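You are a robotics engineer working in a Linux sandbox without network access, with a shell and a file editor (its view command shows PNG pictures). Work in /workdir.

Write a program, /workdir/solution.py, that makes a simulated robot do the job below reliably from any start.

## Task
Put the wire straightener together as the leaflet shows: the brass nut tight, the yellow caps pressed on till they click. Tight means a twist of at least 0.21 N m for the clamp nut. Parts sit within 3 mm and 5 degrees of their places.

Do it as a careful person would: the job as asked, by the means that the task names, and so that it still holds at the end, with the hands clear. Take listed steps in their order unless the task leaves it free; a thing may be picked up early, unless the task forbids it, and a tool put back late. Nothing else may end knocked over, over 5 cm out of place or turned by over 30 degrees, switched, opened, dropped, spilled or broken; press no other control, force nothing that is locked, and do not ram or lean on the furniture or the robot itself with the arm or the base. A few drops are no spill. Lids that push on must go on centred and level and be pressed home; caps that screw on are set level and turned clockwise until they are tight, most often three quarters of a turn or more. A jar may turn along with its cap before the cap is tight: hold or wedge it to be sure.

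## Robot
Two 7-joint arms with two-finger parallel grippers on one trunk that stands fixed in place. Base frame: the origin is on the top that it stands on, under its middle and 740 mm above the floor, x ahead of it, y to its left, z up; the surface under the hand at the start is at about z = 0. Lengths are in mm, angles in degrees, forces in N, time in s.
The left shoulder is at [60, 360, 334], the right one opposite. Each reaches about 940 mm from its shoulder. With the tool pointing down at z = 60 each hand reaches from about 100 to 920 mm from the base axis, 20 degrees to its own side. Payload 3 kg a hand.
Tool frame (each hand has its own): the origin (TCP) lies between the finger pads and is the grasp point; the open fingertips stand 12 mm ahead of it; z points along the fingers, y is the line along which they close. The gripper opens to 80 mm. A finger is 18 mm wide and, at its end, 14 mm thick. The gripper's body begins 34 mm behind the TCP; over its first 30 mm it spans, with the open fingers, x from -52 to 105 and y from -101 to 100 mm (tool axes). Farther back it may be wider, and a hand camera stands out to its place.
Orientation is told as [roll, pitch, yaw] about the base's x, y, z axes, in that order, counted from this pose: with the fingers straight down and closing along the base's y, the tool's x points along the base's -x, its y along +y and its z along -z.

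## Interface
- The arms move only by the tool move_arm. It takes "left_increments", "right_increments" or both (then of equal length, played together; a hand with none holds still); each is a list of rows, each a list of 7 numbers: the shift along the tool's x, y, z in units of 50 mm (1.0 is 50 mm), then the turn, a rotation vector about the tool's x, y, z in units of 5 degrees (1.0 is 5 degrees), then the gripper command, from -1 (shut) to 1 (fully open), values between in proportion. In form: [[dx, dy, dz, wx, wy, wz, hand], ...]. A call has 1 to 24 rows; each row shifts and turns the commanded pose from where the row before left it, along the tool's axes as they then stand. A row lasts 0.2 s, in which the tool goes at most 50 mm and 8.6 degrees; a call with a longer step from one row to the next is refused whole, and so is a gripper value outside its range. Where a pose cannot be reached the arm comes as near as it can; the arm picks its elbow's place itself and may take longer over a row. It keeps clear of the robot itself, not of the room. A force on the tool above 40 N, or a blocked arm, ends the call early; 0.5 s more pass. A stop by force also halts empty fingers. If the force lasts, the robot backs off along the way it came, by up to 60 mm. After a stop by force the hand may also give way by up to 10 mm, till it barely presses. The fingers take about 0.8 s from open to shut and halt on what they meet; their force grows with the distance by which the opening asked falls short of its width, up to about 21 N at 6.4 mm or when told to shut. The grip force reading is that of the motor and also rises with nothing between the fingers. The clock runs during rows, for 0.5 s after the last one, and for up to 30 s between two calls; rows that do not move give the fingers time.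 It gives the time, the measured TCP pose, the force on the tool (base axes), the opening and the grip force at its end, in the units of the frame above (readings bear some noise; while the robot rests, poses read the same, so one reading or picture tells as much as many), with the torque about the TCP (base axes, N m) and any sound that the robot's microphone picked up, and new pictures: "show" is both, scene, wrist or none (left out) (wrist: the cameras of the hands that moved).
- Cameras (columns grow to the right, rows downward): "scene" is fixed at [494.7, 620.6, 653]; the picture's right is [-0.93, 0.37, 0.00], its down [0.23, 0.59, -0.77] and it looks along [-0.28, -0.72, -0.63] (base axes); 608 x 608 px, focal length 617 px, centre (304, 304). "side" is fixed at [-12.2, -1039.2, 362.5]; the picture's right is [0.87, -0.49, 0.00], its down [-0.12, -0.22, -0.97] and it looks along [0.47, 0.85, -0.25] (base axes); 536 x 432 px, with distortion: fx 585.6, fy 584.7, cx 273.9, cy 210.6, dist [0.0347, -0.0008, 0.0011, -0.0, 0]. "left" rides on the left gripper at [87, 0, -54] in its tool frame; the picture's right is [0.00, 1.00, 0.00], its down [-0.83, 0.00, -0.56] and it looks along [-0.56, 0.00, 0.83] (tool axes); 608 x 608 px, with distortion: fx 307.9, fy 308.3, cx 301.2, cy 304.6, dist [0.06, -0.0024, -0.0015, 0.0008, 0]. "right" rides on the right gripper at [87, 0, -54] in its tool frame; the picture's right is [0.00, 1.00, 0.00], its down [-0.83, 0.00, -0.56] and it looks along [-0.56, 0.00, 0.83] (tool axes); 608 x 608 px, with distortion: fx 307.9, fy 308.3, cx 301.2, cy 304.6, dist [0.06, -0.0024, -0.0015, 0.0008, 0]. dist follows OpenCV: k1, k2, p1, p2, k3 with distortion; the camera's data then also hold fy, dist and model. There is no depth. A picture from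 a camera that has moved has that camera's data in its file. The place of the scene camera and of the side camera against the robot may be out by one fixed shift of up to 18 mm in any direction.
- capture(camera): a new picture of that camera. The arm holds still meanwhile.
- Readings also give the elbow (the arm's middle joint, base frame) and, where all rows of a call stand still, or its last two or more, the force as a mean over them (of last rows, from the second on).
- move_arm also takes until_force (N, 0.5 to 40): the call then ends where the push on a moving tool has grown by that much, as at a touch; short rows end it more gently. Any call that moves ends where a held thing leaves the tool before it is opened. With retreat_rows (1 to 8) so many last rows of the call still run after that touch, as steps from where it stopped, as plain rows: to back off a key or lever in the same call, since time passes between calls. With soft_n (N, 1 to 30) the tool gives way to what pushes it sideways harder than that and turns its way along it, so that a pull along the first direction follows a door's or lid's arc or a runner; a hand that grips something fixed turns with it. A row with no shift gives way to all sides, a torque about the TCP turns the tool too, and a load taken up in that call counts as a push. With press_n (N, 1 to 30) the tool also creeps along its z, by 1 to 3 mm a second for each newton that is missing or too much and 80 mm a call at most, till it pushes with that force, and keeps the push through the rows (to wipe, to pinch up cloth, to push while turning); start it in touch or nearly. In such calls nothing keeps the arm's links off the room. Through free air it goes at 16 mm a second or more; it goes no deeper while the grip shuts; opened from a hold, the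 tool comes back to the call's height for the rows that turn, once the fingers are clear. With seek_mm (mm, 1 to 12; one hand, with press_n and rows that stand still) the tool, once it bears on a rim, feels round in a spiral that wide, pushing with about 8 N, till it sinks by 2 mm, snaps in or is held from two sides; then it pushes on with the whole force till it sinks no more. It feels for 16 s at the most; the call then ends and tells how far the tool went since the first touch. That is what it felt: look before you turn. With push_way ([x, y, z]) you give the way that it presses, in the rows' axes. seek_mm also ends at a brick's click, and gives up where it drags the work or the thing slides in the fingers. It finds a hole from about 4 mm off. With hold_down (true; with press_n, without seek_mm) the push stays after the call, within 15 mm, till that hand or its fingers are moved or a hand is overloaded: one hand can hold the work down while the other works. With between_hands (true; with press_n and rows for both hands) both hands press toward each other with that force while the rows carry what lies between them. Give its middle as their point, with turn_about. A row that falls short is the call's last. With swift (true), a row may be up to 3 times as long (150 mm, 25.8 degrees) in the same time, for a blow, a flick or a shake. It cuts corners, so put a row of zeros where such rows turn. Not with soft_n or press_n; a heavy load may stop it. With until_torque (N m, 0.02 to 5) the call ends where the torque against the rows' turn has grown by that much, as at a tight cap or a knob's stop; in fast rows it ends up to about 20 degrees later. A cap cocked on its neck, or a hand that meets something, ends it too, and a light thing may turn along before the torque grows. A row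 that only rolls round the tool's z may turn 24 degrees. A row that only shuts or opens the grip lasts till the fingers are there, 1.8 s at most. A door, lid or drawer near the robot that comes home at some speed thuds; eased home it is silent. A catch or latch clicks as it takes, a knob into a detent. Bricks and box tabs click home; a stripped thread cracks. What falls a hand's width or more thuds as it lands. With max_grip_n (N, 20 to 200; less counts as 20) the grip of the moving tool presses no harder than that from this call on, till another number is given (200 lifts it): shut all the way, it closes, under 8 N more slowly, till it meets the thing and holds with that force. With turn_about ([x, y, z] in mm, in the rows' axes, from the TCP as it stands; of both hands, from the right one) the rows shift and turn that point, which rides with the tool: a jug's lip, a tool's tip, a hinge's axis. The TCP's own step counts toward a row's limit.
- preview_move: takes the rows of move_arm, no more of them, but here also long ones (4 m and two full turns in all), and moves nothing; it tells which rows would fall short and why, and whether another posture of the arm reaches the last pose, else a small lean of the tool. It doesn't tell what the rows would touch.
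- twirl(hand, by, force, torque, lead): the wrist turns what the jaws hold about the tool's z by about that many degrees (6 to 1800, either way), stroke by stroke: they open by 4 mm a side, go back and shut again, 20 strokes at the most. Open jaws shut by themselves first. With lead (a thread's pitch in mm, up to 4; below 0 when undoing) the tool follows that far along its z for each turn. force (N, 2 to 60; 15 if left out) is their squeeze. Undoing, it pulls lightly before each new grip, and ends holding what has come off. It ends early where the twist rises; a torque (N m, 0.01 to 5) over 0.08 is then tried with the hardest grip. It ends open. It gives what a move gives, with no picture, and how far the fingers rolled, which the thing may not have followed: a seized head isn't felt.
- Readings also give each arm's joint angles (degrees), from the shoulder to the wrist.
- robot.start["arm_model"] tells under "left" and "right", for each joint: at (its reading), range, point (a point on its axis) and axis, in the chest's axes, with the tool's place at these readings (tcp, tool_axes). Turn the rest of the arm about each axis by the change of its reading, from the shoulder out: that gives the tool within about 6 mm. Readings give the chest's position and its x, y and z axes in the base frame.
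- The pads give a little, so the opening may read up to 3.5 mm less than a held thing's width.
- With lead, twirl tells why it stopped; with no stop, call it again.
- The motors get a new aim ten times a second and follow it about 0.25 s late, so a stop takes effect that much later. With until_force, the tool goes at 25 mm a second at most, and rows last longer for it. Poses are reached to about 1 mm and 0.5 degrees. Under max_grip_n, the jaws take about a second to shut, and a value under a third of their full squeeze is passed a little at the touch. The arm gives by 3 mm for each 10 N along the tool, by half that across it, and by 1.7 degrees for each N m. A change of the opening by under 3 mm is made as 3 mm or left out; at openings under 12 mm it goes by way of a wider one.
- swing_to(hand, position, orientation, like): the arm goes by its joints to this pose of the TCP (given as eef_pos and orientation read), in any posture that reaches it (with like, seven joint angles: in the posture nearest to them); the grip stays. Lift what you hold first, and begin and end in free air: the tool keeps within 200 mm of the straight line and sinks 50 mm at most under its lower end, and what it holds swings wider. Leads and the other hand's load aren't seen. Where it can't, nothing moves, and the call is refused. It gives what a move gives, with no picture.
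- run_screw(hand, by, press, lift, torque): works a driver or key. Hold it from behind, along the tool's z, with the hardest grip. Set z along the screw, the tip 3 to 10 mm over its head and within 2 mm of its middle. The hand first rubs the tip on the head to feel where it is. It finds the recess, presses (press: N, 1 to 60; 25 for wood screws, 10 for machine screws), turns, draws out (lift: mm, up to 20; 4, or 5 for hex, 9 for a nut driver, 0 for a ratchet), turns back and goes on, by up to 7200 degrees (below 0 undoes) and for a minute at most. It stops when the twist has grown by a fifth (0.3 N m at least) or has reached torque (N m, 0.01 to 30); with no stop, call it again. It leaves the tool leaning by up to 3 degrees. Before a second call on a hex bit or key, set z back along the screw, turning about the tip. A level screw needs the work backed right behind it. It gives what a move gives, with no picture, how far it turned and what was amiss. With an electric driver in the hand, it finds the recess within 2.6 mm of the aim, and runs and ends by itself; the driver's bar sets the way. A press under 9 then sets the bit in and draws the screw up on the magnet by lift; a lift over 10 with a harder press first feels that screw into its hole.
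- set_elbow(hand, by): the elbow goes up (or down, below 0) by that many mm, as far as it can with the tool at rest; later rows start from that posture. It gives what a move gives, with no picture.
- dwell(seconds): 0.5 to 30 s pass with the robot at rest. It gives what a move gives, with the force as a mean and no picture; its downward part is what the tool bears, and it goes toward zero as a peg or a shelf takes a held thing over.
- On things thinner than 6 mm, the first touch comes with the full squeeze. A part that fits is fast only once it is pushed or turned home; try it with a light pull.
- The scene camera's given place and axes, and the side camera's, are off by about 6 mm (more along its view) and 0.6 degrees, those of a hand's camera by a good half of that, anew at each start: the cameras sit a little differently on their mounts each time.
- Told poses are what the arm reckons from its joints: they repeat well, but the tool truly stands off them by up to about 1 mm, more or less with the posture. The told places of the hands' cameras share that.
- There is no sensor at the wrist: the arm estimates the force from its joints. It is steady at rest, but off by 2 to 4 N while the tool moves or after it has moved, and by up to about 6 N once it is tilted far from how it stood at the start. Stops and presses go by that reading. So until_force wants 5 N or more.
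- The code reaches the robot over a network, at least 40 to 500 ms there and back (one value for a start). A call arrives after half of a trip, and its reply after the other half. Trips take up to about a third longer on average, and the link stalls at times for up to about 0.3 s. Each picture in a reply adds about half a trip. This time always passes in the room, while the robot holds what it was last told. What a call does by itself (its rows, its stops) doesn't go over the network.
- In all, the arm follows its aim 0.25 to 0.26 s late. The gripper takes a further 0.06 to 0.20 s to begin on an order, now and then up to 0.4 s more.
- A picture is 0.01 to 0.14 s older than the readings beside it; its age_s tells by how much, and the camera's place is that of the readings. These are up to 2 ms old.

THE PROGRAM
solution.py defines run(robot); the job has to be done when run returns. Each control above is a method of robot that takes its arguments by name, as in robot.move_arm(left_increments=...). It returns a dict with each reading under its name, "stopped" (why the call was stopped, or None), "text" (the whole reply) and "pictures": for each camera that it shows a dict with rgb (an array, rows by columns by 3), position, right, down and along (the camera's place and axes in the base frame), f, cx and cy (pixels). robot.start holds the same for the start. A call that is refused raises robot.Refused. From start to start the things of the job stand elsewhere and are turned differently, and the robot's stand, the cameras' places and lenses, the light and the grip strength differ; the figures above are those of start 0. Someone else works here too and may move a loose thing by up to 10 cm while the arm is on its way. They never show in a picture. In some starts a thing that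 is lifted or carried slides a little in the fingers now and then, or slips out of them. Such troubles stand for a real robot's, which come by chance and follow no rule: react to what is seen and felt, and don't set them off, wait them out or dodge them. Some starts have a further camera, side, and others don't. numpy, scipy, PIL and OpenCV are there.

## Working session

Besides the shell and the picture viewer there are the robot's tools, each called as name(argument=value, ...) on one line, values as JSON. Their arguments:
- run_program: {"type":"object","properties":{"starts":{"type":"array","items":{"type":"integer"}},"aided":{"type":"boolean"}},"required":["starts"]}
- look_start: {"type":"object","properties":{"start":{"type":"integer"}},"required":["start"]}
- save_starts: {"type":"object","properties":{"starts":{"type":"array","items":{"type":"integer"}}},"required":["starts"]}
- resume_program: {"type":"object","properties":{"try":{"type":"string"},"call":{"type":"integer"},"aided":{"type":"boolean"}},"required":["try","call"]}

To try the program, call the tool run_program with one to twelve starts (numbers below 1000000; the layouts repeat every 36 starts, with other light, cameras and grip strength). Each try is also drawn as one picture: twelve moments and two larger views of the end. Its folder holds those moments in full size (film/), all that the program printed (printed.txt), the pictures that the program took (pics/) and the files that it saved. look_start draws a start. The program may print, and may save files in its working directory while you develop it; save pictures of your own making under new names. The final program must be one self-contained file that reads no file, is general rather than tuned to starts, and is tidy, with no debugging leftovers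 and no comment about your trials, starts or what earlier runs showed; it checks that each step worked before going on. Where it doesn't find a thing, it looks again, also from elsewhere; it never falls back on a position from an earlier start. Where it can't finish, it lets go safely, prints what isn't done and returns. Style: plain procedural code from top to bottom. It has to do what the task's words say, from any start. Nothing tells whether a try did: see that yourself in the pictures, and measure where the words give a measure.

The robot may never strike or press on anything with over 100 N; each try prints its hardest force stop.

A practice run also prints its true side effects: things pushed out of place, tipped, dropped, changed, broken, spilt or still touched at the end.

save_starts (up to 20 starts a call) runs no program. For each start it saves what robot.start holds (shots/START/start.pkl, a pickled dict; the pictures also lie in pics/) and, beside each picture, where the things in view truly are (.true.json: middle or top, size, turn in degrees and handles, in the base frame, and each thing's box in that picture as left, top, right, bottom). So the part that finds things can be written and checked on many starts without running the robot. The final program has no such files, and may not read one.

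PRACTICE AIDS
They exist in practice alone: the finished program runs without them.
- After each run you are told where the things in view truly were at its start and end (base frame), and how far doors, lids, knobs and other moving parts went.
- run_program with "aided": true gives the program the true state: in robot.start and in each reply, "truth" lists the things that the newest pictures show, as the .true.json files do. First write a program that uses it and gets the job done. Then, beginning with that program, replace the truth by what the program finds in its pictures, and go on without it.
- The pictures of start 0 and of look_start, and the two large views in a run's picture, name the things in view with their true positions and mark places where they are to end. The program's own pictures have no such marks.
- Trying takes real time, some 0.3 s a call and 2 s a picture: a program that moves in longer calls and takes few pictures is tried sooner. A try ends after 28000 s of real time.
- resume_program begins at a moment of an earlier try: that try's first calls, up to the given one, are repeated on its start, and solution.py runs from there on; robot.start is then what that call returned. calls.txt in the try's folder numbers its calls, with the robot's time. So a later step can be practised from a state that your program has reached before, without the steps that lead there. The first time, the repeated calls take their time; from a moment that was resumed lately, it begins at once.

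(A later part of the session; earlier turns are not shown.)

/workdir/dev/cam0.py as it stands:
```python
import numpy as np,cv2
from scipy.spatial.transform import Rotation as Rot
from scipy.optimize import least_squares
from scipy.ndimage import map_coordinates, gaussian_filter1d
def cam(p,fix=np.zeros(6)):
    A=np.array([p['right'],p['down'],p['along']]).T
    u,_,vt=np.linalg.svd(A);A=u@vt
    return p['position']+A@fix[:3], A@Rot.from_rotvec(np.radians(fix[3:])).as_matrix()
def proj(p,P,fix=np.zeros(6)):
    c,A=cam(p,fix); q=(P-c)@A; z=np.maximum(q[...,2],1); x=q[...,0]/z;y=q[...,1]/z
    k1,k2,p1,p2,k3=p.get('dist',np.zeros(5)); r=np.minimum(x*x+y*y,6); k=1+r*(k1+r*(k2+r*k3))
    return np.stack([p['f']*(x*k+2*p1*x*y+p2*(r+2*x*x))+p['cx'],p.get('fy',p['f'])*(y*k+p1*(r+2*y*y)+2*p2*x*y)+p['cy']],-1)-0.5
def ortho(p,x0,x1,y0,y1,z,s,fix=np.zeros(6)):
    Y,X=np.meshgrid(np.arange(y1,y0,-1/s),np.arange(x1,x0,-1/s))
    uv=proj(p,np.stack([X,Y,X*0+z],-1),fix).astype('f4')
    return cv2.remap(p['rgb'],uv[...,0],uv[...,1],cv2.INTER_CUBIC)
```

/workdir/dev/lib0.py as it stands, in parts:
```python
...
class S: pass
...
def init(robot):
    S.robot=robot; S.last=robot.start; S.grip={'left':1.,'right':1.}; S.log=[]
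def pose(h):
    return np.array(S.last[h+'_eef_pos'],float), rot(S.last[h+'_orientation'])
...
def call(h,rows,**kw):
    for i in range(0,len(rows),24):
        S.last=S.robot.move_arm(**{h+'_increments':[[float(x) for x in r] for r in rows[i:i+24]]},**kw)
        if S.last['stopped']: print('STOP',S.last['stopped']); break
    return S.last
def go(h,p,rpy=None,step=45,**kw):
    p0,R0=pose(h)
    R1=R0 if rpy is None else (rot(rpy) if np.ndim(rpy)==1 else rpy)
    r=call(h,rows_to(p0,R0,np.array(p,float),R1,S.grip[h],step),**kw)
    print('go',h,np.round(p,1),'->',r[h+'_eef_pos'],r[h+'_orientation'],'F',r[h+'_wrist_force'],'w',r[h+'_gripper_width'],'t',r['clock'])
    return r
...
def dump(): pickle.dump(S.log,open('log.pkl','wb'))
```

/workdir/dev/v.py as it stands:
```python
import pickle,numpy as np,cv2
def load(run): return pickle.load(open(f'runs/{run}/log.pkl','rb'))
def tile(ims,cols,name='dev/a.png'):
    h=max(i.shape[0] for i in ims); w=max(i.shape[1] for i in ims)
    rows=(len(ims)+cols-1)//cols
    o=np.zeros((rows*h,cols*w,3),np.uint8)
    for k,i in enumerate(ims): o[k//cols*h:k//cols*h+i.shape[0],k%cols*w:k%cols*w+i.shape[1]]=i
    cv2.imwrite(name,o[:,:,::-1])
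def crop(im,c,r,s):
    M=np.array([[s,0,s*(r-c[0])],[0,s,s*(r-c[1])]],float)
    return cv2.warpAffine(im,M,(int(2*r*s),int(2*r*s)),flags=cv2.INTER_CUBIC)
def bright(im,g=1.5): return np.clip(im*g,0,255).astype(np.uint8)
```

run_program(starts=[0])

```text
start 0: the program ran to its end; ended at 66 s after 404 calls; force stops 0; side effects: none; picture: runs/007_start0/film.png
truly, at the start (base frame, mm): roller slide middle [430.0, -232.0, 19.0], turned 74.0 degrees; grooved roller middle [537.0, 161.0, 8.0], turned 81.0 degrees; grooved roller middle [331.0, 87.0, 8.0], turned 162.0 degrees; grooved roller middle [193.0, 83.0, 8.0], turned 0.0 degrees; grooved roller middle [422.0, -111.0, 8.0], turned -137.0 degrees; grooved roller middle [100.0, 224.0, 8.0], turned 165.0 degrees; wire guide middle [473.0, 61.0, 17.0], turned 113.0 degrees; wire guide middle [416.0, 129.0, 17.0], turned -56.0 degrees; clamp nut middle [539.0, -542.0, 18.0], turned 120.0 degrees; stud cap middle [255.0, -291.0, 8.0], turned 123.0 degrees; stud cap middle [254.0, -469.0, 8.0], turned -88.0 degrees; stud cap middle [402.0, -352.0, 8.0], turned -22.0 degrees; stud cap middle [335.0, -403.0, 8.0], turned 162.0 degrees; stud cap middle [218.0, -191.0, 8.0], turned 41.0 degrees; leaflet middle [616.0, -140.0, 133.0], turned -91.0 degrees
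truly, at the end (base frame, mm): roller slide middle [430.0, -232.0, 19.0], turned 74.0 degrees; grooved roller middle [537.0, 161.0, 8.0], turned 81.0 degrees; grooved roller middle [331.0, 87.0, 8.0], turned 162.0 degrees; grooved roller middle [193.0, 83.0, 8.0], turned 0.0 degrees; grooved roller middle [422.0, -111.0, 8.0], turned -137.0 degrees; grooved roller middle [100.0, 224.0, 8.0], turned 165.0 degrees; wire guide middle [473.0, 61.0, 17.0], turned 113.0 degrees; wire guide middle [416.0, 129.0, 17.0], turned -56.0 degrees; clamp nut middle [539.0, -542.0, 18.0], turned 120.0 degrees; stud cap middle [255.0, -291.0, 8.0], turned 123.0 degrees; stud cap middle [254.0, -469.0, 8.0], turned -88.0 degrees; stud cap middle [402.0, -352.0, 8.0], turned -22.0 degrees; stud cap middle [335.0, -403.0, 8.0], turned 162.0 degrees; stud cap middle [218.0, -191.0, 8.0], turned 41.0 degrees; leaflet middle [616.0, -140.0, 133.0], turned -91.0 degrees
go right [ 300 -700  350] -> [300.9, -700.0, 349.7] [0.1, 0.0, -50.0] F [-1.0, 0.4, -1.4] w 80.1 t 2.8
[-58.5, -23.8, -28.3, 133.2, -11.5, 68.2, 9.9] [-5.0, -327.8, 651.9]
go left [400 -44 380] -> [399.6, -43.2, 380.0] [0.0, -0.2, 0.1] F [0.3, -0.5, 0.7] w 80.1 t 5.6
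go left [420 200 120] -> [420.6, 199.0, 120.2] [0.0, 0.0, 0.0] F [-0.7, -0.4, 0.3] w 80.1 t 8.6
[24.5, 0.1, -0.5, 157.3, 0.0, 22.6, 24.1]
```

```bash
cd /workdir; python3 - <<'E'
import pickle,re,glob,collections
L=pickle.load(open(sorted(glob.glob('runs/*/log.pkl'))[-1],'rb'))
seen={}
for phi,rad,dy,t in L: seen.setdefault(re.sub(r'-?[\d.]+','#',t),t)
for k in list(seen.values())[:14]: print(repr(k)[:600])
print(len(seen))
d=collections.defaultdict(str)
for phi,rad,dy,t in L: d[phi,rad]+='O' if 'every row is in' in t else ('s' if 'swing_to' in t else '.')
for rad in (130,160,190,220,250,280,310,760,790,820): print(rad,[d[phi,rad] for phi in (-75,-40,0,45,90)])
E
```

```text
'left hand would fall short: row 3, 4 (row 3: joint 4, 7 at its end (1 is at the shoulder); short by 156.0 mm and 0.0 degrees; no clear posture reaches the last pose from here; it does with the tool turned by [29.0, 8.0, 0.0] degrees about the base axes)'
'left hand would fall short: row 3, 4 (row 3: joint 4 at its end (1 is at the shoulder); short by 131.0 mm and 0.0 degrees; no clear posture reaches the last pose from here)'
'left hand would fall short: row 3, 4 (row 3: joint 4, 7 at its end (1 is at the shoulder); short by 126.0 mm and 0.0 degrees; another posture of the arm reaches the last pose)'
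'left hand would fall short: row 3, 4 (row 3: joint 4 at its end (1 is at the shoulder); short by 102.0 mm and 0.0 degrees; no clear posture reaches the last pose from here; it does with the tool turned by [8.0, 13.0, 0.0] degrees about the base axes)'
'left hand would fall short: row 3, 4 (row 3: joint 4 at its end (1 is at the shoulder); short by 70.0 mm and 0.0 degrees; another posture of the arm reaches the last pose)'
'left hand would fall short: row 3 (row 3: joint 4 at its end (1 is at the shoulder); short by 7.0 mm and 0.0 degrees; another posture of the arm reaches the last pose)'
"left hand would fall short: row 4 (row 4: the arm would meet the robot's body; short by 32.0 mm and 0.0 degrees; another posture of the arm reaches the last pose)"
'every row is in reach'
"left hand would fall short: row 3, 4 (row 3: the arm would meet the robot's body; short by 135.0 mm and 0.0 degrees; no clear posture reaches the last pose from here; it does with the tool turned by [-13.0, 8.0, 0.0] degrees about the base axes)"
'left hand would fall short: row 3, 4 (row 3: the arm would meet the other arm; short by 123.0 mm and 0.0 degrees; another posture of the arm reaches the last pose)'
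'left hand would fall short: row 3, 4 (row 3: the arm would meet the other arm; short by 123.0 mm and 0.0 degrees; no clear posture reaches the last pose from here; it does with the tool turned by [-13.0, 8.0, 0.0] degrees about the base axes)'
"left hand would fall short: row 3, 4 (row 3: the arm would meet the robot's body; short by 165.0 mm and 0.0 degrees; another posture of the arm reaches the last pose)"
"left hand would fall short: row 3, 4 (row 3: the arm would meet the robot's body; short by 194.0 mm and 0.0 degrees; no clear posture reaches the last pose from here)"
'left hand would fall short: row 3, 4 (row 3: the arm would meet the other arm; short by 183.0 mm and 0.0 degrees; no clear posture reaches the last pose from here)'
16
130 ['........', '........', '........', '........', '........']
160 ['........', '........', '........', '........', '........']
190 ['........', '........', '........', '........', '........']
220 ['........', '........', '........', '........', '........']
250 ['........', '........', '........', '........', '........']
280 ['........', '......OO', '......OO', '.....OOO', '.......O']
310 ['OOOOOOO.', 'OOOOOOOO', 'OOOOOOOO', 'OOOOOOOO', 'OOOOOOOO']
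760 ['........', 'OOOOOOOO', 'OOOOOOOO', 'OOOOOOOO', 'OOOOOOOO']
790 ['........', 'OOOOOOOO', 'OOOOOOOO', 'OOOOOOOO', 'OOOOOOOO']
820 ['........', '........', '........', '........', '........']
```

```bash
cd /workdir; python3 - <<'E'
import pickle,re,glob,collections
L=pickle.load(open(sorted(glob.glob('runs/*/log.pkl'))[-1],'rb'))
d=collections.defaultdict(str)
for phi,rad,dy,t in L: d[phi,rad]+='O' if 'every row is in' in t else ('s' if 'another posture' in t else 't' if 'tool turned' in t else '.')
for rad in (130,160,190,220,250,280,310,760,790,820): print(rad,[d[phi,rad] for phi in (-75,-40,0,45,90)])
print([t for p,r,dy,t in L if p==0 and r in(250,820) and dy==0])
E
```

```text
130 ['t.......', 't.......', 't.......', 'tt...t..', 't......t']
160 ['st.t.t.t', 'st.t.t.t', 'ss.t.t.t', 'ss.ttt.t', 'sttttttt']
190 ['sstststs', 'sstststs', 'sstststs', 'sstststs', 'sstststs']
220 ['ssssssss', 'ssssssss', 'ssssssss', 'ssssssss', 'ssssssss']
250 ['ssssssss', 'ssssssss', 'ssssssss', 'ssssssss', 'ssssssss']
280 ['ssssssss', 'ssssssOO', 'ssssssOO', 'sssssOOO', 'sssssssO']
310 ['OOOOOOOs', 'OOOOOOOO', 'OOOOOOOO', 'OOOOOOOO', 'OOOOOOOO']
760 ['tssstttt', 'OOOOOOOO', 'OOOOOOOO', 'OOOOOOOO', 'OOOOOOOO']
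790 ['ssssssss', 'OOOOOOOO', 'OOOOOOOO', 'OOOOOOOO', 'OOOOOOOO']
820 ['........', 't.tttt..', 't.ttttt.', 'ttttttt.', '.tttttt.']
['left hand would fall short: row 3 (row 3: joint 4 at its end (1 is at the shoulder); short by 9.0 mm and 0.0 degrees; another posture of the arm reaches the last pose)', 'left hand would fall short: row 3, 4 (row 3: the arm is stretched; short by 14.0 mm and 0.0 degrees; no clear posture reaches the last pose from here; it does with the tool turned by [0.0, -30.0, 0.0] degrees about the base axes)']
```

```bash
cd /workdir; cat > dev/lay.py <<'E'
import sys; sys.path.insert(0,'dev')
from cam0 import *
import json,pickle
out={}
for i in range(36):
    s=pickle.load(open(f'shots/{i}/start.pkl','rb')); t=json.load(open(f'shots/{i}/pics/000_scene.true.json'))['things']
    p=s['pictures']['scene']; o=ortho(p,100,500,-450,550,14,.5).astype('f4'); o/=np.median(o.reshape(-1,3),0); o=cv2.GaussianBlur(o,(0,0),1)
    m=(np.log(o[...,1]/o[...,0])>.15).astype('u1'); m=cv2.morphologyEx(m,cv2.MORPH_CLOSE,np.ones((5,5)))
    cs=cv2.findContours(m,cv2.RETR_EXTERNAL,cv2.CHAIN_APPROX_NONE)[0]; c=max(cs,key=cv2.contourArea); (u,v),(w,h),a=cv2.minAreaRect(c)
    x,y=500-2*v,550-2*u; a=-((a+45)%90-45)
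    out[i]=dict(plate=(x,y,a),things=t)
    hard=[]
    for k in t:
        if k['name']=='leaflet': continue
        c=np.array(k['centre'][:2]); rl=np.linalg.norm(c-[60,360]); rr=np.linalg.norm(c-[60,-360])
        if min(rl,rr)<300: hard.append(f"{k['name'].split()[-1][:3]}({c[0]:.0f},{c[1]:.0f}) {min(rl,rr):.0f}/{max(rl,rr):.0f}")
    print(i,f'plate {x:.0f},{y:.0f} {a:.0f} {2*max(w,h):.0f}x{2*min(w,h):.0f}','; '.join(hard))
pickle.dump(out,open('dev/lay.pkl','wb'))
E
python3 dev/lay.py
```

```text
0 plate 313,-114 1 316x127 rol(100,224) 142/585; cap(255,-291) 207/680; cap(254,-469) 223/851; cap(335,-403) 278/811; cap(218,-191) 231/573
1 plate 345,27 -0 298x134 sli(169,-156) 231/527; rol(302,392) 244/790; rol(57,134) 226/494; gui(229,346) 170/726; gui(211,138) 268/520; nut(260,-407) 205/793
2 plate 338,45 -0 314x128 sli(276,-403) 220/793; rol(301,245) 267/651; rol(259,448) 218/832; rol(213,162) 250/544; gui(265,386) 207/774; nut(243,-151) 278/543; cap(160,-247) 151/615; cap(264,-279) 219/671
3 plate 298,105 -0 310x160 sli(164,-87) 292/459; rol(185,243) 171/616; gui(238,318) 183/701; gui(152,106) 270/475; cap(131,-235) 144/599; cap(322,-303) 268/713; cap(329,-236) 296/654
4 plate 338,-160 -0 296x132 sli(298,-389) 240/786; rol(174,245) 162/616; gui(272,218) 255/616; cap(172,-168) 222/540; cap(171,-217) 181/588
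5 plate 305,51 -0 310x126 rol(117,193) 176/556; gui(197,161) 242/539; gui(286,327) 228/723; cap(105,-177) 188/539; cap(245,-308) 192/693
6 plate 275,101 -1 298x127 sli(262,-335) 204/724; rol(204,425) 158/798; rol(253,510) 244/891; cap(155,226) 164/594; cap(148,138) 239/506
7 plate 311,69 1 315x130 sli(239,-259) 206/644; rol(202,303) 153/678; rol(305,414) 251/812; gui(275,350) 215/742; cap(346,-302) 292/721
8 plate 324,-43 -0 306x124 sli(313,-319) 256/725; rol(266,444) 222/830; rol(251,144) 288/539; gui(254,212) 244/604; cap(337,-433) 286/840
9 plate 319,73 -1 338x128 sli(292,-359) 232/756; rol(293,220) 272/625; rol(210,368) 150/743; gui(132,195) 180/560; cap(227,-127) 287/515; cap(285,-178) 289/583
10 plate 326,-40 -0 308x124 rol(247,238) 223/627; rol(232,306) 180/688; rol(246,140) 288/533; gui(334,291) 283/706; cap(226,-497) 215/873
11 plate 318,155 -0 306x124 sli(137,-173) 202/539; rol(194,143) 255/521; rol(256,519) 252/901; rol(180,304) 132/675; gui(143,227) 157/593; gui(347,373) 287/787
12 plate 259,91 1 309x126 sli(181,-208) 194/581; rol(345,325) 287/742; rol(253,299) 202/687; rol(82,225) 137/585; rol(166,257) 148/626; rol(263,450) 222/835
13 plate 273,111 -0 310x126 rol(282,297) 231/693; rol(195,377) 136/749; rol(125,251) 127/614; rol(350,433) 299/844; rol(125,114) 254/478; gui(233,461) 200/839; cap(309,-252) 271/661
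14 plate 302,58 1 316x130 rol(232,279) 190/662; rol(303,404) 247/802; gui(217,145) 266/529; gui(296,292) 246/693; cap(175,-191) 204/563
15 plate 343,27 1 322x146 rol(212,203) 219/583; gui(173,271) 144/641; nut(116,-162) 206/525; cap(216,-257) 187/636
16 plate 332,-26 -1 310x127 sli(293,-520) 283/910; rol(268,333) 210/724; rol(206,129) 273/510; cap(216,-139) 271/523; cap(196,-336) 138/709
17 plate 320,52 1 306x124 rol(247,254) 215/642; nut(114,-248) 124/610; cap(285,-428) 235/819; cap(212,-179) 236/560
18 plate 313,-96 -0 304x126 rol(129,216) 160/580; rol(192,143) 254/520; rol(236,248) 209/633; nut(323,-292) 272/703; cap(214,-266) 180/645; cap(235,-374) 176/755; cap(242,-199) 243/588
19 plate 337,73 -0 314x126 rol(332,388) 273/796; rol(234,476) 209/854; rol(334,452) 289/857; gui(116,107) 259/470; cap(151,-170) 211/538; cap(297,-355) 237/753; cap(238,-217) 228/604
20 plate 309,-32 -0 300x142 sli(116,-169) 199/532; rol(212,108) 294/492; rol(211,245) 190/624; rol(344,310) 288/728; cap(304,-441) 257/837
21 plate 319,155 -0 306x126 rol(255,402) 199/787; gui(197,187) 221/564; cap(215,133) 275/517
22 plate 281,-0 -1 311x126 rol(208,336) 150/712; rol(313,232) 284/644; rol(250,430) 202/813; gui(59,74) 286/434; nut(259,-210) 249/604; cap(183,-249) 166/621; cap(310,-363) 250/765
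23 plate 302,-34 -1 304x135 rol(123,98) 269/462; rol(260,167) 278/564; nut(321,-296) 269/706; cap(172,-165) 225/537
24 plate 327,-68 -0 300x126 rol(287,207) 274/611; gui(243,345) 184/728; nut(263,-444) 220/829; cap(355,-402) 298/817; cap(215,-237) 198/617
25 plate 325,-68 -0 300x122 rol(258,194) 258/588; gui(294,351) 234/749; nut(208,-222) 202/601; cap(279,-271) 236/668; cap(157,-200) 187/568; cap(295,-211) 278/617
26 plate 318,-50 -0 296x132 sli(287,-527) 282/916; rol(299,208) 283/616; rol(244,267) 206/653; rol(119,186) 184/549; nut(190,-161) 238/537; cap(294,-246) 260/650; cap(334,-334) 275/746
27 plate 316,-61 -0 302x128 rol(294,441) 248/834; rol(316,247) 280/659; rol(329,318) 272/729; cap(244,-259) 210/646; cap(182,-101) 286/477; cap(142,-186) 192/552; cap(235,-351) 175/732
28 plate 326,-70 -0 312x124 rol(260,362) 200/749; rol(171,94) 288/467; rol(218,177) 242/560; nut(199,-365) 139/738; cap(253,-483) 229/865; cap(307,-276) 261/682
29 plate 260,184 2 340x156 rol(212,489) 199/862; rol(311,471) 274/868; rol(92,569) 211/930; rol(198,367) 138/740; gui(260,430) 212/815; nut(103,67) 296/429
30 plate 271,-98 -0 304x122 sli(136,-184) 192/549; rol(252,200) 250/592; rol(158,162) 221/531; rol(311,304) 257/710; gui(186,-90) 298/467; cap(313,-393) 255/794; cap(279,-263) 240/660; cap(253,-347) 193/733
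31 plate 338,42 -0 304x128 rol(186,90) 298/467; rol(314,413) 259/814; gui(124,128) 241/492; cap(181,-256) 160/628
32 plate 224,-55 -0 306x128 sli(295,-357) 235/755; rol(226,145) 272/532; rol(116,240) 132/603; cap(287,-446) 243/837; cap(43,-206) 155/566; cap(264,-213) 251/608; cap(278,-513) 266/900
33 plate 336,50 -0 316x124 rol(270,344) 211/735; rol(317,416) 263/817; cap(198,-147) 254/525; cap(151,-166) 214/534
34 plate 333,-51 -0 302x126 rol(109,149) 217/511; rol(248,156) 277/549; rol(353,391) 295/806; gui(242,276) 200/662; gui(296,209) 280/616; nut(329,-270) 284/685
35 plate 312,59 1 309x126 sli(328,-285) 278/698; rol(301,391) 243/789; rol(126,116) 253/481; cap(209,-136) 269/518; cap(108,-225) 143/587; cap(78,-144) 217/504/workdir/dev/lay.py:8: RuntimeWarning: invalid value encountered in divide
  m=(np.log(o[...,1]/o[...,0])>.15).astype('u1'); m=cv2.morphologyEx(m,cv2.MORPH_CLOSE,np.ones((5,5)))
```

```bash
cd /workdir; cat > dev/kin0.py <<'E'
import numpy as np,pickle,glob
from scipy.spatial.transform import Rotation as Rot
DOWN=np.diag([-1.,1.,-1.])
def rot(rpy): return Rot.from_euler('xyz',rpy,degrees=True).as_matrix()@DOWN
def fk(m,q):
    q=np.atleast_2d(q); n=len(q); R=np.tile(np.eye(3),(n,1,1)); t=np.tile([0,0,334.],(n,1)); P=[];A=[]
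    for j in range(7):
        a=np.array(m['axis'][j]);a=a/np.linalg.norm(a); p=np.array(m['point'][j])
        P.append(R@p+t);A.append(R@a)
        Rj=Rot.from_rotvec(np.radians(q[:,j]-m['at'][j])[:,None]*a).as_matrix()
        R=R@Rj; t=P[-1]-R@p
    return R@np.array(m['tcp'])+t, R@np.array(m['tool_axes']).T, np.stack(P,1),np.stack(A,1)
def ik(m,q,p,R,it=60):
    lo,hi=np.array(m['range']).T
    for i in range(it):
        T,Rt,P,A=fk(m,q); e=np.c_[(p-T)/300,Rot.from_matrix(R@Rt.transpose(0,2,1)).as_rotvec()]
        J=np.concatenate([np.cross(A,T[:,None]-P)/300,A],2).transpose(0,2,1)
        d=(J.transpose(0,2,1)@np.linalg.solve(J@J.transpose(0,2,1)+1e-3*np.eye(6),e[...,None]))[...,0]
        d=np.degrees(d); d/=np.maximum(1,np.abs(d).max(1,keepdims=True)/25); q=np.clip(q+d,lo,hi)
    return q,np.abs(e).max(1)<2e-3
if __name__=='__main__':
    s=pickle.load(open('shots/0/start.pkl','rb')); M=s['arm_model']
    L=pickle.load(open('runs/005_start0/log.pkl','rb'))
    E=np.array([fk(M[h],r['state'][h+'_joint angles'])[0][0]-r['state'][h+'_eef_pos'] for nm,h,r in L]); print(E.mean(0),E.std(0))
    m=M['left']; lo,hi=np.array(m['range']).T; rng=np.random.default_rng(0)
    for r in (170,200,230,260,300):
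        for z in (14,110):
            q,ok=ik(m,rng.uniform(lo,hi,(600,7)),np.array([60+r,360,z]),rot([0,0,0]))
            q=q[ok]; mg=np.minimum(q-lo,hi-q).min(1); T,R,P,A=fk(m,q)
            for sel in (q[:,1]>0,):
                o=np.argsort(-mg*sel)[:2]
                for k in o: print(r,z,q[k].round(0),'mg',mg[k].round(1),'elbow',(P[k,3]-[60,360,0]).round(0),'wrist',(P[k,4]-[60,360,0]).round(0))
E
python3 dev/kin0.py
python3 - <<'E'
import sys; sys.path.insert(0,'dev')
from v import *; from cam0 import *
ims=[]
for i,c in ((0,'scene'),(1,'scene'),(26,'scene'),(16,'scene')):
    p=pickle.load(open(f'shots/{i}/start.pkl','rb'))['pictures'][c]
    u0=proj(p,np.array([0,0,110.])); s=2; im=crop(p['rgb'],u0,110,s)
    def ln(P,col):
        u=((proj(p,np.array(P,float))-u0+110)*s).astype(np.int32); cv2.polylines(im,[u],False,col,1)
    a=np.linspace(0,6.283,30)
    for z in (0,40): ln(np.c_[45*np.cos(a),45*np.sin(a),a*0+z],(255,0,0))
    for z in (100,): ln([[-70,-30,z],[70,-30,z],[70,30,z],[-70,30,z],[-70,-30,z]],(0,255,0))
    ln([[0,0,0],[0,0,300]],(255,255,0)); ims.append(im)
tile(ims,4)
E
```

```text
[0.02566007 0.00332652 0.06877955] [0.41406361 0.36295935 0.31982909]
170 14 [  25.   18.   -7.  165.  147.    4. -129.] mg 8.6 elbow [164. -64. 609.] wrist [226. -68. 221.]
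170 14 [  26.   18.   -8.  166.  146.    4. -127.] mg 8.3 elbow [163. -67. 609.] wrist [223. -70. 221.]
170 110 [-115.   10.  126.  168.  156.  -20. -147.] mg 6.4 elbow [ 58.  34. 654.] wrist [243. -49. 317.]
170 110 [-108.   12.  122.  169.  149.  -21. -137.] mg 5.2 elbow [ 59.  46. 652.] wrist [234. -60. 317.]
200 14 [  13.   19.    1.  160.  147.   -0. -133.] mg 13.8 elbow [178. -42. 605.] wrist [260. -64. 221.]
200 14 [  17.   19.   -1.  161.  142.    0. -126.] mg 12.8 elbow [174. -51. 606.] wrist [252. -71. 221.]
200 110 [ -86.   25.  103.  168.  123.  -30. -109.] mg 3.3 elbow [ 88. 112. 628.] wrist [229. -83. 317.]
200 110 [  87.   21. -103.  167. -129.  -27.  116.] mg 3.3 elbow [ 85. -92. 636.] wrist [238.  79. 317.]
230 14 [   5.   21.    7.  155.  144.   -4. -132.] mg 18.6 elbow [189. -27. 599.] wrist [289. -65. 221.]
230 14 [   5.   21.    7.  155.  146.   -4. -135.] mg 18.1 elbow [190. -25. 599.] wrist [292. -62. 221.]
230 110 [  64.    8.  -70.  156. -160.  -22. -205.] mg 3.9 elbow [101. -29. 643.] wrist [310.  37. 317.]
230 110 [ -78.   25.   93.  162.  125.  -31. -114.] mg 2.1 elbow [107. 109. 622.] wrist [266. -80. 317.]
260 14 [  -2.   23.   14.  151.  139.   -8. -129.] mg 23.0 elbow [200. -12. 592.] wrist [315. -69. 221.]
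260 14 [  7.  20.  11. 159. 108.  -4. -91.] mg 15.1 elbow [182. -38. 603.] wrist [261. -88. 221.]
260 110 [ -55.   13.   63.  152.  153.  -25. -147.] mg 8.0 elbow [121.  44. 634.] wrist [334. -48. 317.]
260 110 [ -55.   13.   63.  152.  152.  -25. -147.] mg 8.0 elbow [121.  45. 634.] wrist [334. -48. 317.]
300 14 [  -9.   27.   18.  143.  143.  -14. -137.] mg 19.2 elbow [217.  10. 578.] wrist [364. -60. 221.]
300 14 [ -10.   27.   19.  143.  142.  -14. -135.] mg 19.1 elbow [216.  10. 578.] wrist [362. -62. 221.]
300 110 [114.  77. -88. 166.  89.  77. -52.] mg 7.7 elbow [ -48. -316.  402.] wrist [246. -70. 317.]
300 110 [114.  84. -87. 166.  92.  84. -52.] mg 7.7 elbow [ -52. -321.  361.] wrist [246. -70. 317.]
```

View /workdir/dev/a.png

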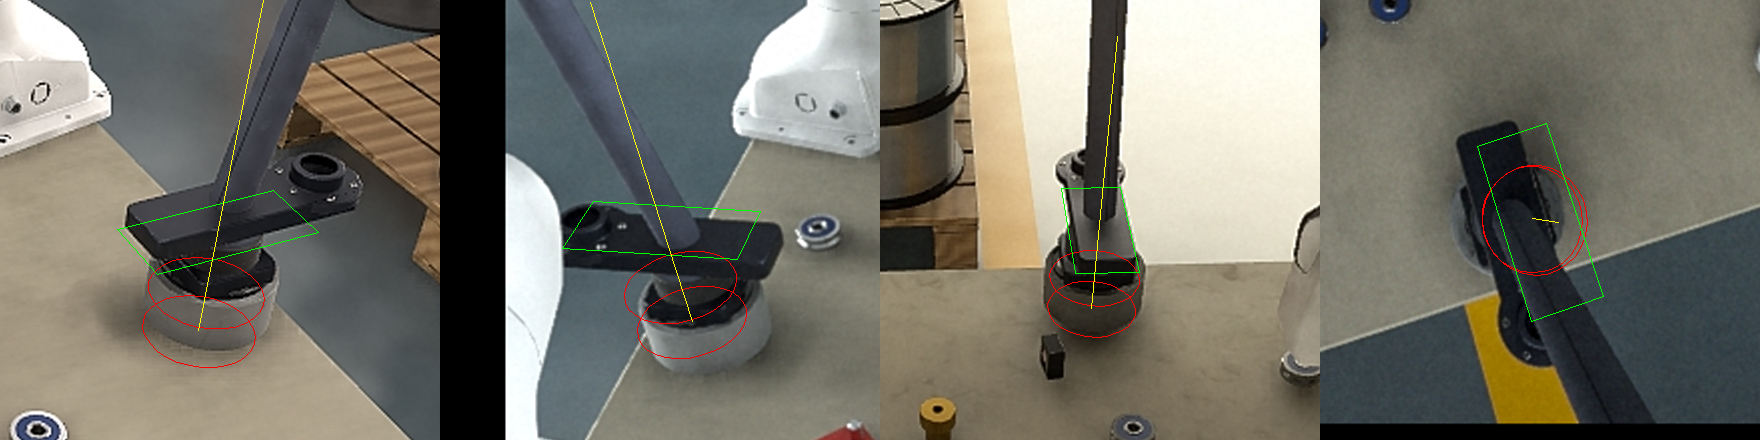

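```bash
cd /workdir
cat dev/lib0.py > solution.py; sed -n '5,21p' dev/kin0.py >> solution.py; cat >> solution.py <<'E'
def sw(h,q):
    T,R,_,_=fk(S.robot.start['arm_model'][h],q); rpy=Rot.from_matrix(R[0]@DOWN).as_euler('xyz',degrees=True)
    try: r=S.last=S.robot.swing_to(hand=h,position=T[0].tolist(),orientation=rpy.tolist(),like=list(map(float,q)))
    except S.robot.Refused as e: print('REF',e); return
    print(r['clock'],r['stopped'],(np.array(r[h+'_eef_pos'])-T[0]).round(1),(np.array(r[h+'_joint angles'])-q).round(0),r[h+'_wrist_force'])
def chain(h,qb,n,za,zb):
    m=S.robot.start['arm_model'][h]; qa=np.array(S.last[h+'_joint angles']); s=np.linspace(0,1,n+1)[1:,None]
    q=qa+(qb-qa)*s; T,R,_,_=fk(m,q); T[:,2]=za+(zb-za)*s[:,0]
    Rv=np.array([rot([0,0,np.degrees(np.arctan2(-r[0,1]-r[1,0],r[1,1]-r[0,0]))]) for r in R])
    q,ok=ik(m,q,T,Rv); print(ok)
    for k in q: sw(h,k)
def run(robot):
    init(robot); m=robot.start['arm_model']['left']
    go('right',[300,-700,350],[0,0,-50])
    go('left',[400,-44,380])
    go('left',[420,200,120],[0,0,0]); print(S.last['left_joint angles'])
    qb=ik(m,np.array([[13,19,1,160,147,0,-133.]]),np.array([260,360,70.]),rot([0,0,0]))[0][0]; print(qb)
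    chain('left',qb,5,120,70)
    for dz in (20,20,16,0,0,-56):
        r=call('left',[[0,0,dz/100,0,0,0,1]]*2,show='scene' if dz==16 else 'none'); print(r['clock'],r['left_eef_pos'],r['left_joint angles'],r['left_wrist_force'])
    r=call('left',[[0]*6+[1]]*20); print(r['clock'],r['left_eef_pos'],r['left_joint angles'],r['left_wrist_force'])
    q=ik(m,np.array([r['left_joint angles']]),np.array([260,360,14.]),rot([0,0,0]))[0][0]; sw('left',q)
    sw('left',qb); sw('left',qb);  sw('left',qb)
    for i in range(4):
        r=call('left',[[-.5,.3,0,0,0,0,1]]*2); print(r['clock'],r['left_eef_pos'],r['left_joint angles'],r['left_wrist_force'])
    sw('left',np.array([24.5, 0.1, -0.5, 157.3, 0.0, 22.6, 24.1]))
    print(S.last['text'][:300])
E
```

```text
(no output)
```

run_program(starts=[0])

```text
start 0: the program crashed; ended at 0 s after 0 calls; force stops 0; side effects: none; picture: runs/008_start0/film.png
truly, at the start (base frame, mm): roller slide middle [430.0, -232.0, 19.0], turned 74.0 degrees; grooved roller middle [537.0, 161.0, 8.0], turned 81.0 degrees; grooved roller middle [331.0, 87.0, 8.0], turned 162.0 degrees; grooved roller middle [193.0, 83.0, 8.0], turned 0.0 degrees; grooved roller middle [422.0, -111.0, 8.0], turned -137.0 degrees; grooved roller middle [100.0, 224.0, 8.0], turned 165.0 degrees; wire guide middle [473.0, 61.0, 17.0], turned 113.0 degrees; wire guide middle [416.0, 129.0, 17.0], turned -56.0 degrees; clamp nut middle [539.0, -542.0, 18.0], turned 120.0 degrees; stud cap middle [255.0, -291.0, 8.0], turned 123.0 degrees; stud cap middle [254.0, -469.0, 8.0], turned -88.0 degrees; stud cap middle [402.0, -352.0, 8.0], turned -22.0 degrees; stud cap middle [335.0, -403.0, 8.0], turned 162.0 degrees; stud cap middle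 [218.0, -191.0, 8.0], turned 41.0 degrees; leaflet middle [616.0, -140.0, 133.0], turned -91.0 degrees
truly, at the end (base frame, mm): roller slide middle [430.0, -232.0, 19.0], turned 74.0 degrees; grooved roller middle [537.0, 161.0, 8.0], turned 81.0 degrees; grooved roller middle [331.0, 87.0, 8.0], turned 162.0 degrees; grooved roller middle [193.0, 83.0, 8.0], turned 0.0 degrees; grooved roller middle [422.0, -111.0, 8.0], turned -137.0 degrees; grooved roller middle [100.0, 224.0, 8.0], turned 165.0 degrees; wire guide middle [473.0, 61.0, 17.0], turned 113.0 degrees; wire guide middle [416.0, 129.0, 17.0], turned -56.0 degrees; clamp nut middle [539.0, -542.0, 18.0], turned 120.0 degrees; stud cap middle [255.0, -291.0, 8.0], turned 123.0 degrees; stud cap middle [254.0, -469.0, 8.0], turned -88.0 degrees; stud cap middle [402.0, -352.0, 8.0], turned -22.0 degrees; stud cap middle [335.0, -403.0, 8.0], turned 162.0 degrees; stud cap middle [218.0, -191.0, 8.0], turned 41.0 degrees; leaflet middle [616.0, -140.0, 133.0], turned -91.0 degrees
Traceback (most recent call last):
  File "solution.py", line 51
    def sw(h,q):
    ^^^
IndentationError: expected an indented block after 'if' statement on line 50
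```

```bash
cd /workdir; d=$(ls -d runs/*|tail -1); head -14 $d/printed.txt
```

```text
Traceback (most recent call last):
  File "solution.py", line 51
    def sw(h,q):
    ^^^
IndentationError: expected an indented block after 'if' statement on line 50
```

```bash
cd /workdir; sed -i '/^if __name__/d' solution.py; python3 -m py_compile solution.py
```

```text
(no output)
```

run_program(starts=[0])

```text
start 0: the program ran to its end; ended at 35 s after 24 calls; force stops 0; side effects: none; picture: runs/009_start0/film.png
truly, at the start (base frame, mm): roller slide middle [430.0, -232.0, 19.0], turned 74.0 degrees; grooved roller middle [537.0, 161.0, 8.0], turned 81.0 degrees; grooved roller middle [331.0, 87.0, 8.0], turned 162.0 degrees; grooved roller middle [193.0, 83.0, 8.0], turned 0.0 degrees; grooved roller middle [422.0, -111.0, 8.0], turned -137.0 degrees; grooved roller middle [100.0, 224.0, 8.0], turned 165.0 degrees; wire guide middle [473.0, 61.0, 17.0], turned 113.0 degrees; wire guide middle [416.0, 129.0, 17.0], turned -56.0 degrees; clamp nut middle [539.0, -542.0, 18.0], turned 120.0 degrees; stud cap middle [255.0, -291.0, 8.0], turned 123.0 degrees; stud cap middle [254.0, -469.0, 8.0], turned -88.0 degrees; stud cap middle [402.0, -352.0, 8.0], turned -22.0 degrees; stud cap middle [335.0, -403.0, 8.0], turned 162.0 degrees; stud cap middle [218.0, -191.0, 8.0], turned 41.0 degrees; leaflet middle [616.0, -140.0, 133.0], turned -91.0 degrees
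truly, at the end (base frame, mm): roller slide middle [430.0, -232.0, 19.0], turned 74.0 degrees; grooved roller middle [537.0, 161.0, 8.0], turned 81.0 degrees; grooved roller middle [331.0, 87.0, 8.0], turned 162.0 degrees; grooved roller middle [193.0, 83.0, 8.0], turned 0.0 degrees; grooved roller middle [422.0, -111.0, 8.0], turned -137.0 degrees; grooved roller middle [100.0, 224.0, 8.0], turned 165.0 degrees; wire guide middle [473.0, 61.0, 17.0], turned 113.0 degrees; wire guide middle [416.0, 129.0, 17.0], turned -56.0 degrees; clamp nut middle [539.0, -542.0, 18.0], turned 120.0 degrees; stud cap middle [255.0, -291.0, 8.0], turned 123.0 degrees; stud cap middle [254.0, -469.0, 8.0], turned -88.0 degrees; stud cap middle [402.0, -352.0, 8.0], turned -22.0 degrees; stud cap middle [335.0, -403.0, 8.0], turned 162.0 degrees; stud cap middle [218.0, -191.0, 8.0], turned 41.0 degrees; leaflet middle [616.0, -140.0, 133.0], turned -91.0 degrees
go right [ 300 -700  350] -> [298.8, -700.9, 349.8] [0.1, 0.1, -50.0] F [-0.1, 0.4, -0.7] w 80.1 t 2.0
go left [400 -44 380] -> [398.8, -43.3, 380.4] [0.0, -0.1, 0.0] F [-0.4, 0.0, 0.0] w 80.1 t 3.6
go left [420 200 120] -> [419.5, 199.9, 119.1] [0.0, 0.0, 0.0] F [-1.4, -1.3, 1.1] w 80.1 t 6.0
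[24.5, 0.1, -0.5, 157.5, 0.1, 22.4, 23.9]
[ -24.18414761    8.74791336   32.65853292  161.16364353  157.47564771
  -12.3667547  -149.77565315]
[ True  True  True  True  True]
7.3 None [-0.   0.7 -0. ] [ 5. -0. -5.  0.  1. -0. -1.] [-0.5, -1.5, 0.6]
8.3 None [-0.2  0.1 -0.1] [ 6.  0. -6.  0.  1. -0. -1.] [0.5, -2.4, 0.3]
9.4 None [0.  0.1 0.3] [ 10.  -0. -10.   0.   1.  -0.  -1.] [0.3, -2.7, 0.9]
13.1 None [ 0.2 -0.   0.1] [-1.  1.  1.  0. -1. -1.  1.] [-0.2, -0.1, 0.1]
REF it found no way there; nothing moved
14.3 [337.9, 378.0, 59.7] [-49.2, 25.9, 58.4, 153.7, 117.7, -24.8, -113.2] [-0.8, -0.3, 2.0]
15.3 [337.9, 378.4, 40.2] [-41.3, 26.5, 50.9, 154.7, 110.6, -21.6, -105.2] [-2.1, 0.1, 0.9]
16.4 [337.9, 378.4, 23.8] [-33.3, 26.6, 43.5, 156.0, 102.8, -18.3, -96.1] [-0.3, -0.7, 1.7]
17.5 [338.1, 378.3, 24.2] [-33.3, 26.5, 43.5, 156.1, 102.7, -18.3, -96.0] [-0.2, -0.6, 1.6]
18.5 [338.1, 378.2, 24.1] [-33.3, 26.5, 43.5, 156.1, 102.8, -18.3, -96.0] [-0.2, -0.6, 1.6]
19.6 [338.2, 378.4, 80.4] [-56.9, 25.0, 65.8, 152.9, 123.7, -27.7, -119.9] [0.4, -0.4, -0.8]
24.2 [338.1, 378.3, 80.1] [-57.0, 25.2, 65.8, 152.8, 123.7, -27.8, -120.0] [0.6, -0.2, -0.6]
REF it found no way there; nothing moved
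REF it found no way there; nothing moved
REF it found no way there; nothing moved
REF it found no way there; nothing moved
26.0 [388.5, 408.7, 80.0] [-54.7, 30.5, 57.5, 141.3, 127.7, -32.7, -133.2] [-2.1, -0.5, 0.2]
27.1 [438.2, 438.7, 79.9] [-40.6, 30.6, 37.1, 126.8, 145.7, -32.9, -157.3] [-0.1, -0.3, 0.2]
28.3 [470.4, 458.1, 78.7] [-26.5, 31.3, 17.5, 117.6, 162.8, -33.0, -176.7] [-1.5, -1.1, -0.2]
29.1 [477.0, 463.2, 77.0] [-27.4, 32.2, 17.9, 116.2, 162.6, -33.1, -177.3] [-1.7, -0.8, 1.2]
34.7 None [-0.2 -0.2  0.1] [ 1.  0. -1.  0.  0. -0. -1.] [0.9, 0.4, 1.2]
clock: 34.7
left_eef_pos: [420.4, 199.2, 120.1]
left_orientation: [-0.2, -0.1, 0.0]
left_wrist_force: [0.9, 0.4, 1.2]
left_torque: [-0.01, 0.19, -0.03]
left_gripper_width: 80.1
left_grip_force: 0.1
left_joint angles: [25.4, 0.1, -1.4, 157.4, 0.5, 22.4, 23.5]
left_elbow: [136.0, 326.0, 650.1]
right_e
```

```bash
cd /workdir; d=$(ls -d runs/*|tail -1); head -14 $d/printed.txt
```

```text
go right [ 300 -700  350] -> [298.8, -700.9, 349.8] [0.1, 0.1, -50.0] F [-0.1, 0.4, -0.7] w 80.1 t 2.0
go left [400 -44 380] -> [398.8, -43.3, 380.4] [0.0, -0.1, 0.0] F [-0.4, 0.0, 0.0] w 80.1 t 3.6
go left [420 200 120] -> [419.5, 199.9, 119.1] [0.0, 0.0, 0.0] F [-1.4, -1.3, 1.1] w 80.1 t 6.0
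[24.5, 0.1, -0.5, 157.5, 0.1, 22.4, 23.9]
[ -24.18414761    8.74791336   32.65853292  161.16364353  157.47564771
  -12.3667547  -149.77565315]
[ True  True  True  True  True]
7.3 None [-0.   0.7 -0. ] [ 5. -0. -5.  0.  1. -0. -1.] [-0.5, -1.5, 0.6]
8.3 None [-0.2  0.1 -0.1] [ 6.  0. -6.  0.  1. -0. -1.] [0.5, -2.4, 0.3]
9.4 None [0.  0.1 0.3] [ 10.  -0. -10.   0.   1.  -0.  -1.] [0.3, -2.7, 0.9]
13.1 None [ 0.2 -0.   0.1] [-1.  1.  1.  0. -1. -1.  1.] [-0.2, -0.1, 0.1]
REF it found no way there; nothing moved
14.3 [337.9, 378.0, 59.7] [-49.2, 25.9, 58.4, 153.7, 117.7, -24.8, -113.2] [-0.8, -0.3, 2.0]
15.3 [337.9, 378.4, 40.2] [-41.3, 26.5, 50.9, 154.7, 110.6, -21.6, -105.2] [-2.1, 0.1, 0.9]
```

```bash
cd /workdir; cat dev/lib0.py > solution.py; sed -n '5,20p' dev/kin0.py >> solution.py; cat >> solution.py <<'E'
def sw(h,q):
    T,R,_,_=fk(S.robot.start['arm_model'][h],q); rpy=Rot.from_matrix(R[0]@DOWN).as_euler('xyz',degrees=True)
    try: r=S.last=S.robot.swing_to(hand=h,position=T[0].tolist(),orientation=rpy.tolist(),like=list(map(float,q)))
    except S.robot.Refused as e: print('REF',e); return
    print(r['clock'],r['stopped'],r[h+'_eef_pos'],(np.array(r[h+'_joint angles'])-q).round(0),r[h+'_wrist_force'])
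def probe(robot,tag,C,az,z,yaw,r0):
    p0,R0=pose('right'); y0=0; rows=[]; d=np.array([np.cos(np.radians(az)),np.sin(np.radians(az)),0]); C=np.array([*C,z])
    for p1,y1 in ((p0,yaw/2),(p0,yaw),(C+d*r0,yaw),(C+d*20,yaw)):
        R1=rot([0,0,y1]); rows.append([float(v) for v in list(R0.T@(p1-p0)/50)+[0,0,-(y1-y0)/5,1]]); p0,R0,y0=p1,R1,y1
    S.log.append((tag,az,z,yaw,robot.preview_move(right_increments=rows)['text']))
def run(robot):
    init(robot)
    go('left',[400,-44,400])
    sw('left',np.array([45,-45,0,110,0,115,0.]))
    sw('right',np.array([45,-45,0,110,0,115,0.]))
    robot.capture(camera='scene');robot.capture(camera='side');robot.capture(camera='left')
    go('right',[350,-50,150],[0,0,0])
    for z in (14,100):
        for yaw in range(-45,271,45):
            for az in (-90,-45,-10): probe(robot,'base',(60,360),az,z,yaw,200)
            for az in (-45,0,45,70): probe(robot,'post',(0,0),az,z,yaw,230)
    dump()
E
```

```text
(no output)
```

run_program(starts=[0])

```text
start 0: the program ran to its end; ended at 26 s after 119 calls; force stops 0; side effects: none; picture: runs/010_start0/film.png
truly, at the start (base frame, mm): roller slide middle [430.0, -232.0, 19.0], turned 74.0 degrees; grooved roller middle [537.0, 161.0, 8.0], turned 81.0 degrees; grooved roller middle [331.0, 87.0, 8.0], turned 162.0 degrees; grooved roller middle [193.0, 83.0, 8.0], turned 0.0 degrees; grooved roller middle [422.0, -111.0, 8.0], turned -137.0 degrees; grooved roller middle [100.0, 224.0, 8.0], turned 165.0 degrees; wire guide middle [473.0, 61.0, 17.0], turned 113.0 degrees; wire guide middle [416.0, 129.0, 17.0], turned -56.0 degrees; clamp nut middle [539.0, -542.0, 18.0], turned 120.0 degrees; stud cap middle [255.0, -291.0, 8.0], turned 123.0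 degrees; stud cap middle [254.0, -469.0, 8.0], turned -88.0 degrees; stud cap middle [402.0, -352.0, 8.0], turned -22.0 degrees; stud cap middle [335.0, -403.0, 8.0], turned 162.0 degrees; stud cap middle [218.0, -191.0, 8.0], turned 41.0 degrees; leaflet middle [616.0, -140.0, 133.0], turned -91.0 degrees
truly, at the end (base frame, mm): roller slide middle [430.0, -232.0, 19.0], turned 74.0 degrees; grooved roller middle [537.0, 161.0, 8.0], turned 81.0 degrees; grooved roller middle [331.0, 87.0, 8.0], turned 162.0 degrees; grooved roller middle [193.0, 83.0, 8.0], turned 0.0 degrees; grooved roller middle [422.0, -111.0, 8.0], turned -137.0 degrees; grooved roller middle [100.0, 224.0, 8.0], turned 165.0 degrees; wire guide middle [473.0, 61.0, 17.0], turned 113.0 degrees; wire guide middle [416.0, 129.0, 17.0], turned -56.0 degrees; clamp nut middle [539.0, -542.0, 18.0], turned 120.0 degrees; stud cap middle [255.0, -291.0, 8.0], turned 123.0 degrees; stud cap middle [254.0, -469.0, 8.0], turned -88.0 degrees; stud cap middle [402.0, -352.0, 8.0], turned -22.0 degrees; stud cap middle [335.0, -403.0, 8.0], turned 162.0 degrees; stud cap middle [218.0, -191.0, 8.0], turned 41.0 degrees; leaflet middle [616.0, -140.0, 133.0], turned -91.0 degrees
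go left [400 -44 400] -> [399.4, -43.9, 400.5] [0.0, -0.1, 0.0] F [-1.4, -0.6, -0.7] w 80.1 t 1.6
3.6 None [226.7, 193.2, 645.8] [ 2. -0. -1.  0. -1. -0.  1.] [-0.9, -0.3, -0.4]
6.3 None [226.6, -193.0, 645.7] [ 2. -0. -1.  0. -0.  0.  1.] [0.6, -1.8, -0.3]
go right [350 -50 150] -> [349.4, -49.8, 150.3] [-0.1, 0.2, 0.3] F [-0.5, -0.9, 0.4] w 80.1 t 10.0
```

```bash
cd /workdir; python3 - <<'E'
import pickle,re,glob,collections
L=pickle.load(open(sorted(glob.glob('runs/*/log.pkl'))[-1],'rb'))
d=collections.defaultdict(list)
for tag,az,z,yaw,t in L:
    m=re.search(r'\(row (\d): (.*?); short by ([\d.]+)',t)
    d[tag,az,z].append('ok' if not m else (f"{float(m[3])+20:.0f}" if m[1]=='4' else 'r'+m[1])+('b' if 'body' in m[2] else 'o' if 'other' in m[2] else 'j'))
print(list(range(-45,271,45)))
for k in sorted(d): print(k,d[k])
E
```

```text
[-45, 0, 45, 90, 135, 180, 225, 270]
('base', -90, 14) ['r3b', 'r3b', '179b', '155b', '178b', 'r3b', '180b', 'r3j']
('base', -90, 100) ['r3b', 'r3b', '161b', '155b', '171b', 'r3b', '163b', 'r3j']
('base', -45, 14) ['r3b', '169b', 'r3b', '168b', '158b', '179b', 'r3b', 'r3j']
('base', -45, 100) ['201b', '168b', 'r3b', '168b', '158b', '170b', 'r3b', 'r3j']
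('base', -10, 14) ['189b', 'r3b', '182b', 'r3b', '154b', '158b', '186b', 'r3j']
('base', -10, 100) ['177o', '201b', '182b', 'r3b', '154o', '158b', '183b', 'r3j']
('post', -45, 14) ['142b', '135b', '146b', '96b', '86b', '97b', '146b', 'r3b']
('post', -45, 100) ['r3j', 'r3j', 'r3j', 'r3j', 'r3j', 'r3j', 'r3j', 'r3b']
('post', 0, 14) ['111b', '143b', '99b', '146b', '96b', '86b', '99b', '146b']
('post', 0, 100) ['104j', '113b', '62b', '111b', '59b', '62b', '62b', '111b']
('post', 45, 14) ['162b', '97b', '154b', '101b', '153b', '97b', '87b', 'r3j']
('post', 45, 100) ['159b', '61b', '124b', '62b', '115b', '61b', '66b', 'r3j']
('post', 70, 14) ['r3b', 'r3b', 'r3b', 'r3b', 'r3b', 'r3b', 'r3b', 'r3j']
('post', 70, 100) ['r3b', 'r3b', 'r3b', 'r3b', 'r3b', 'r3b', 'r3b', 'r3j']
```

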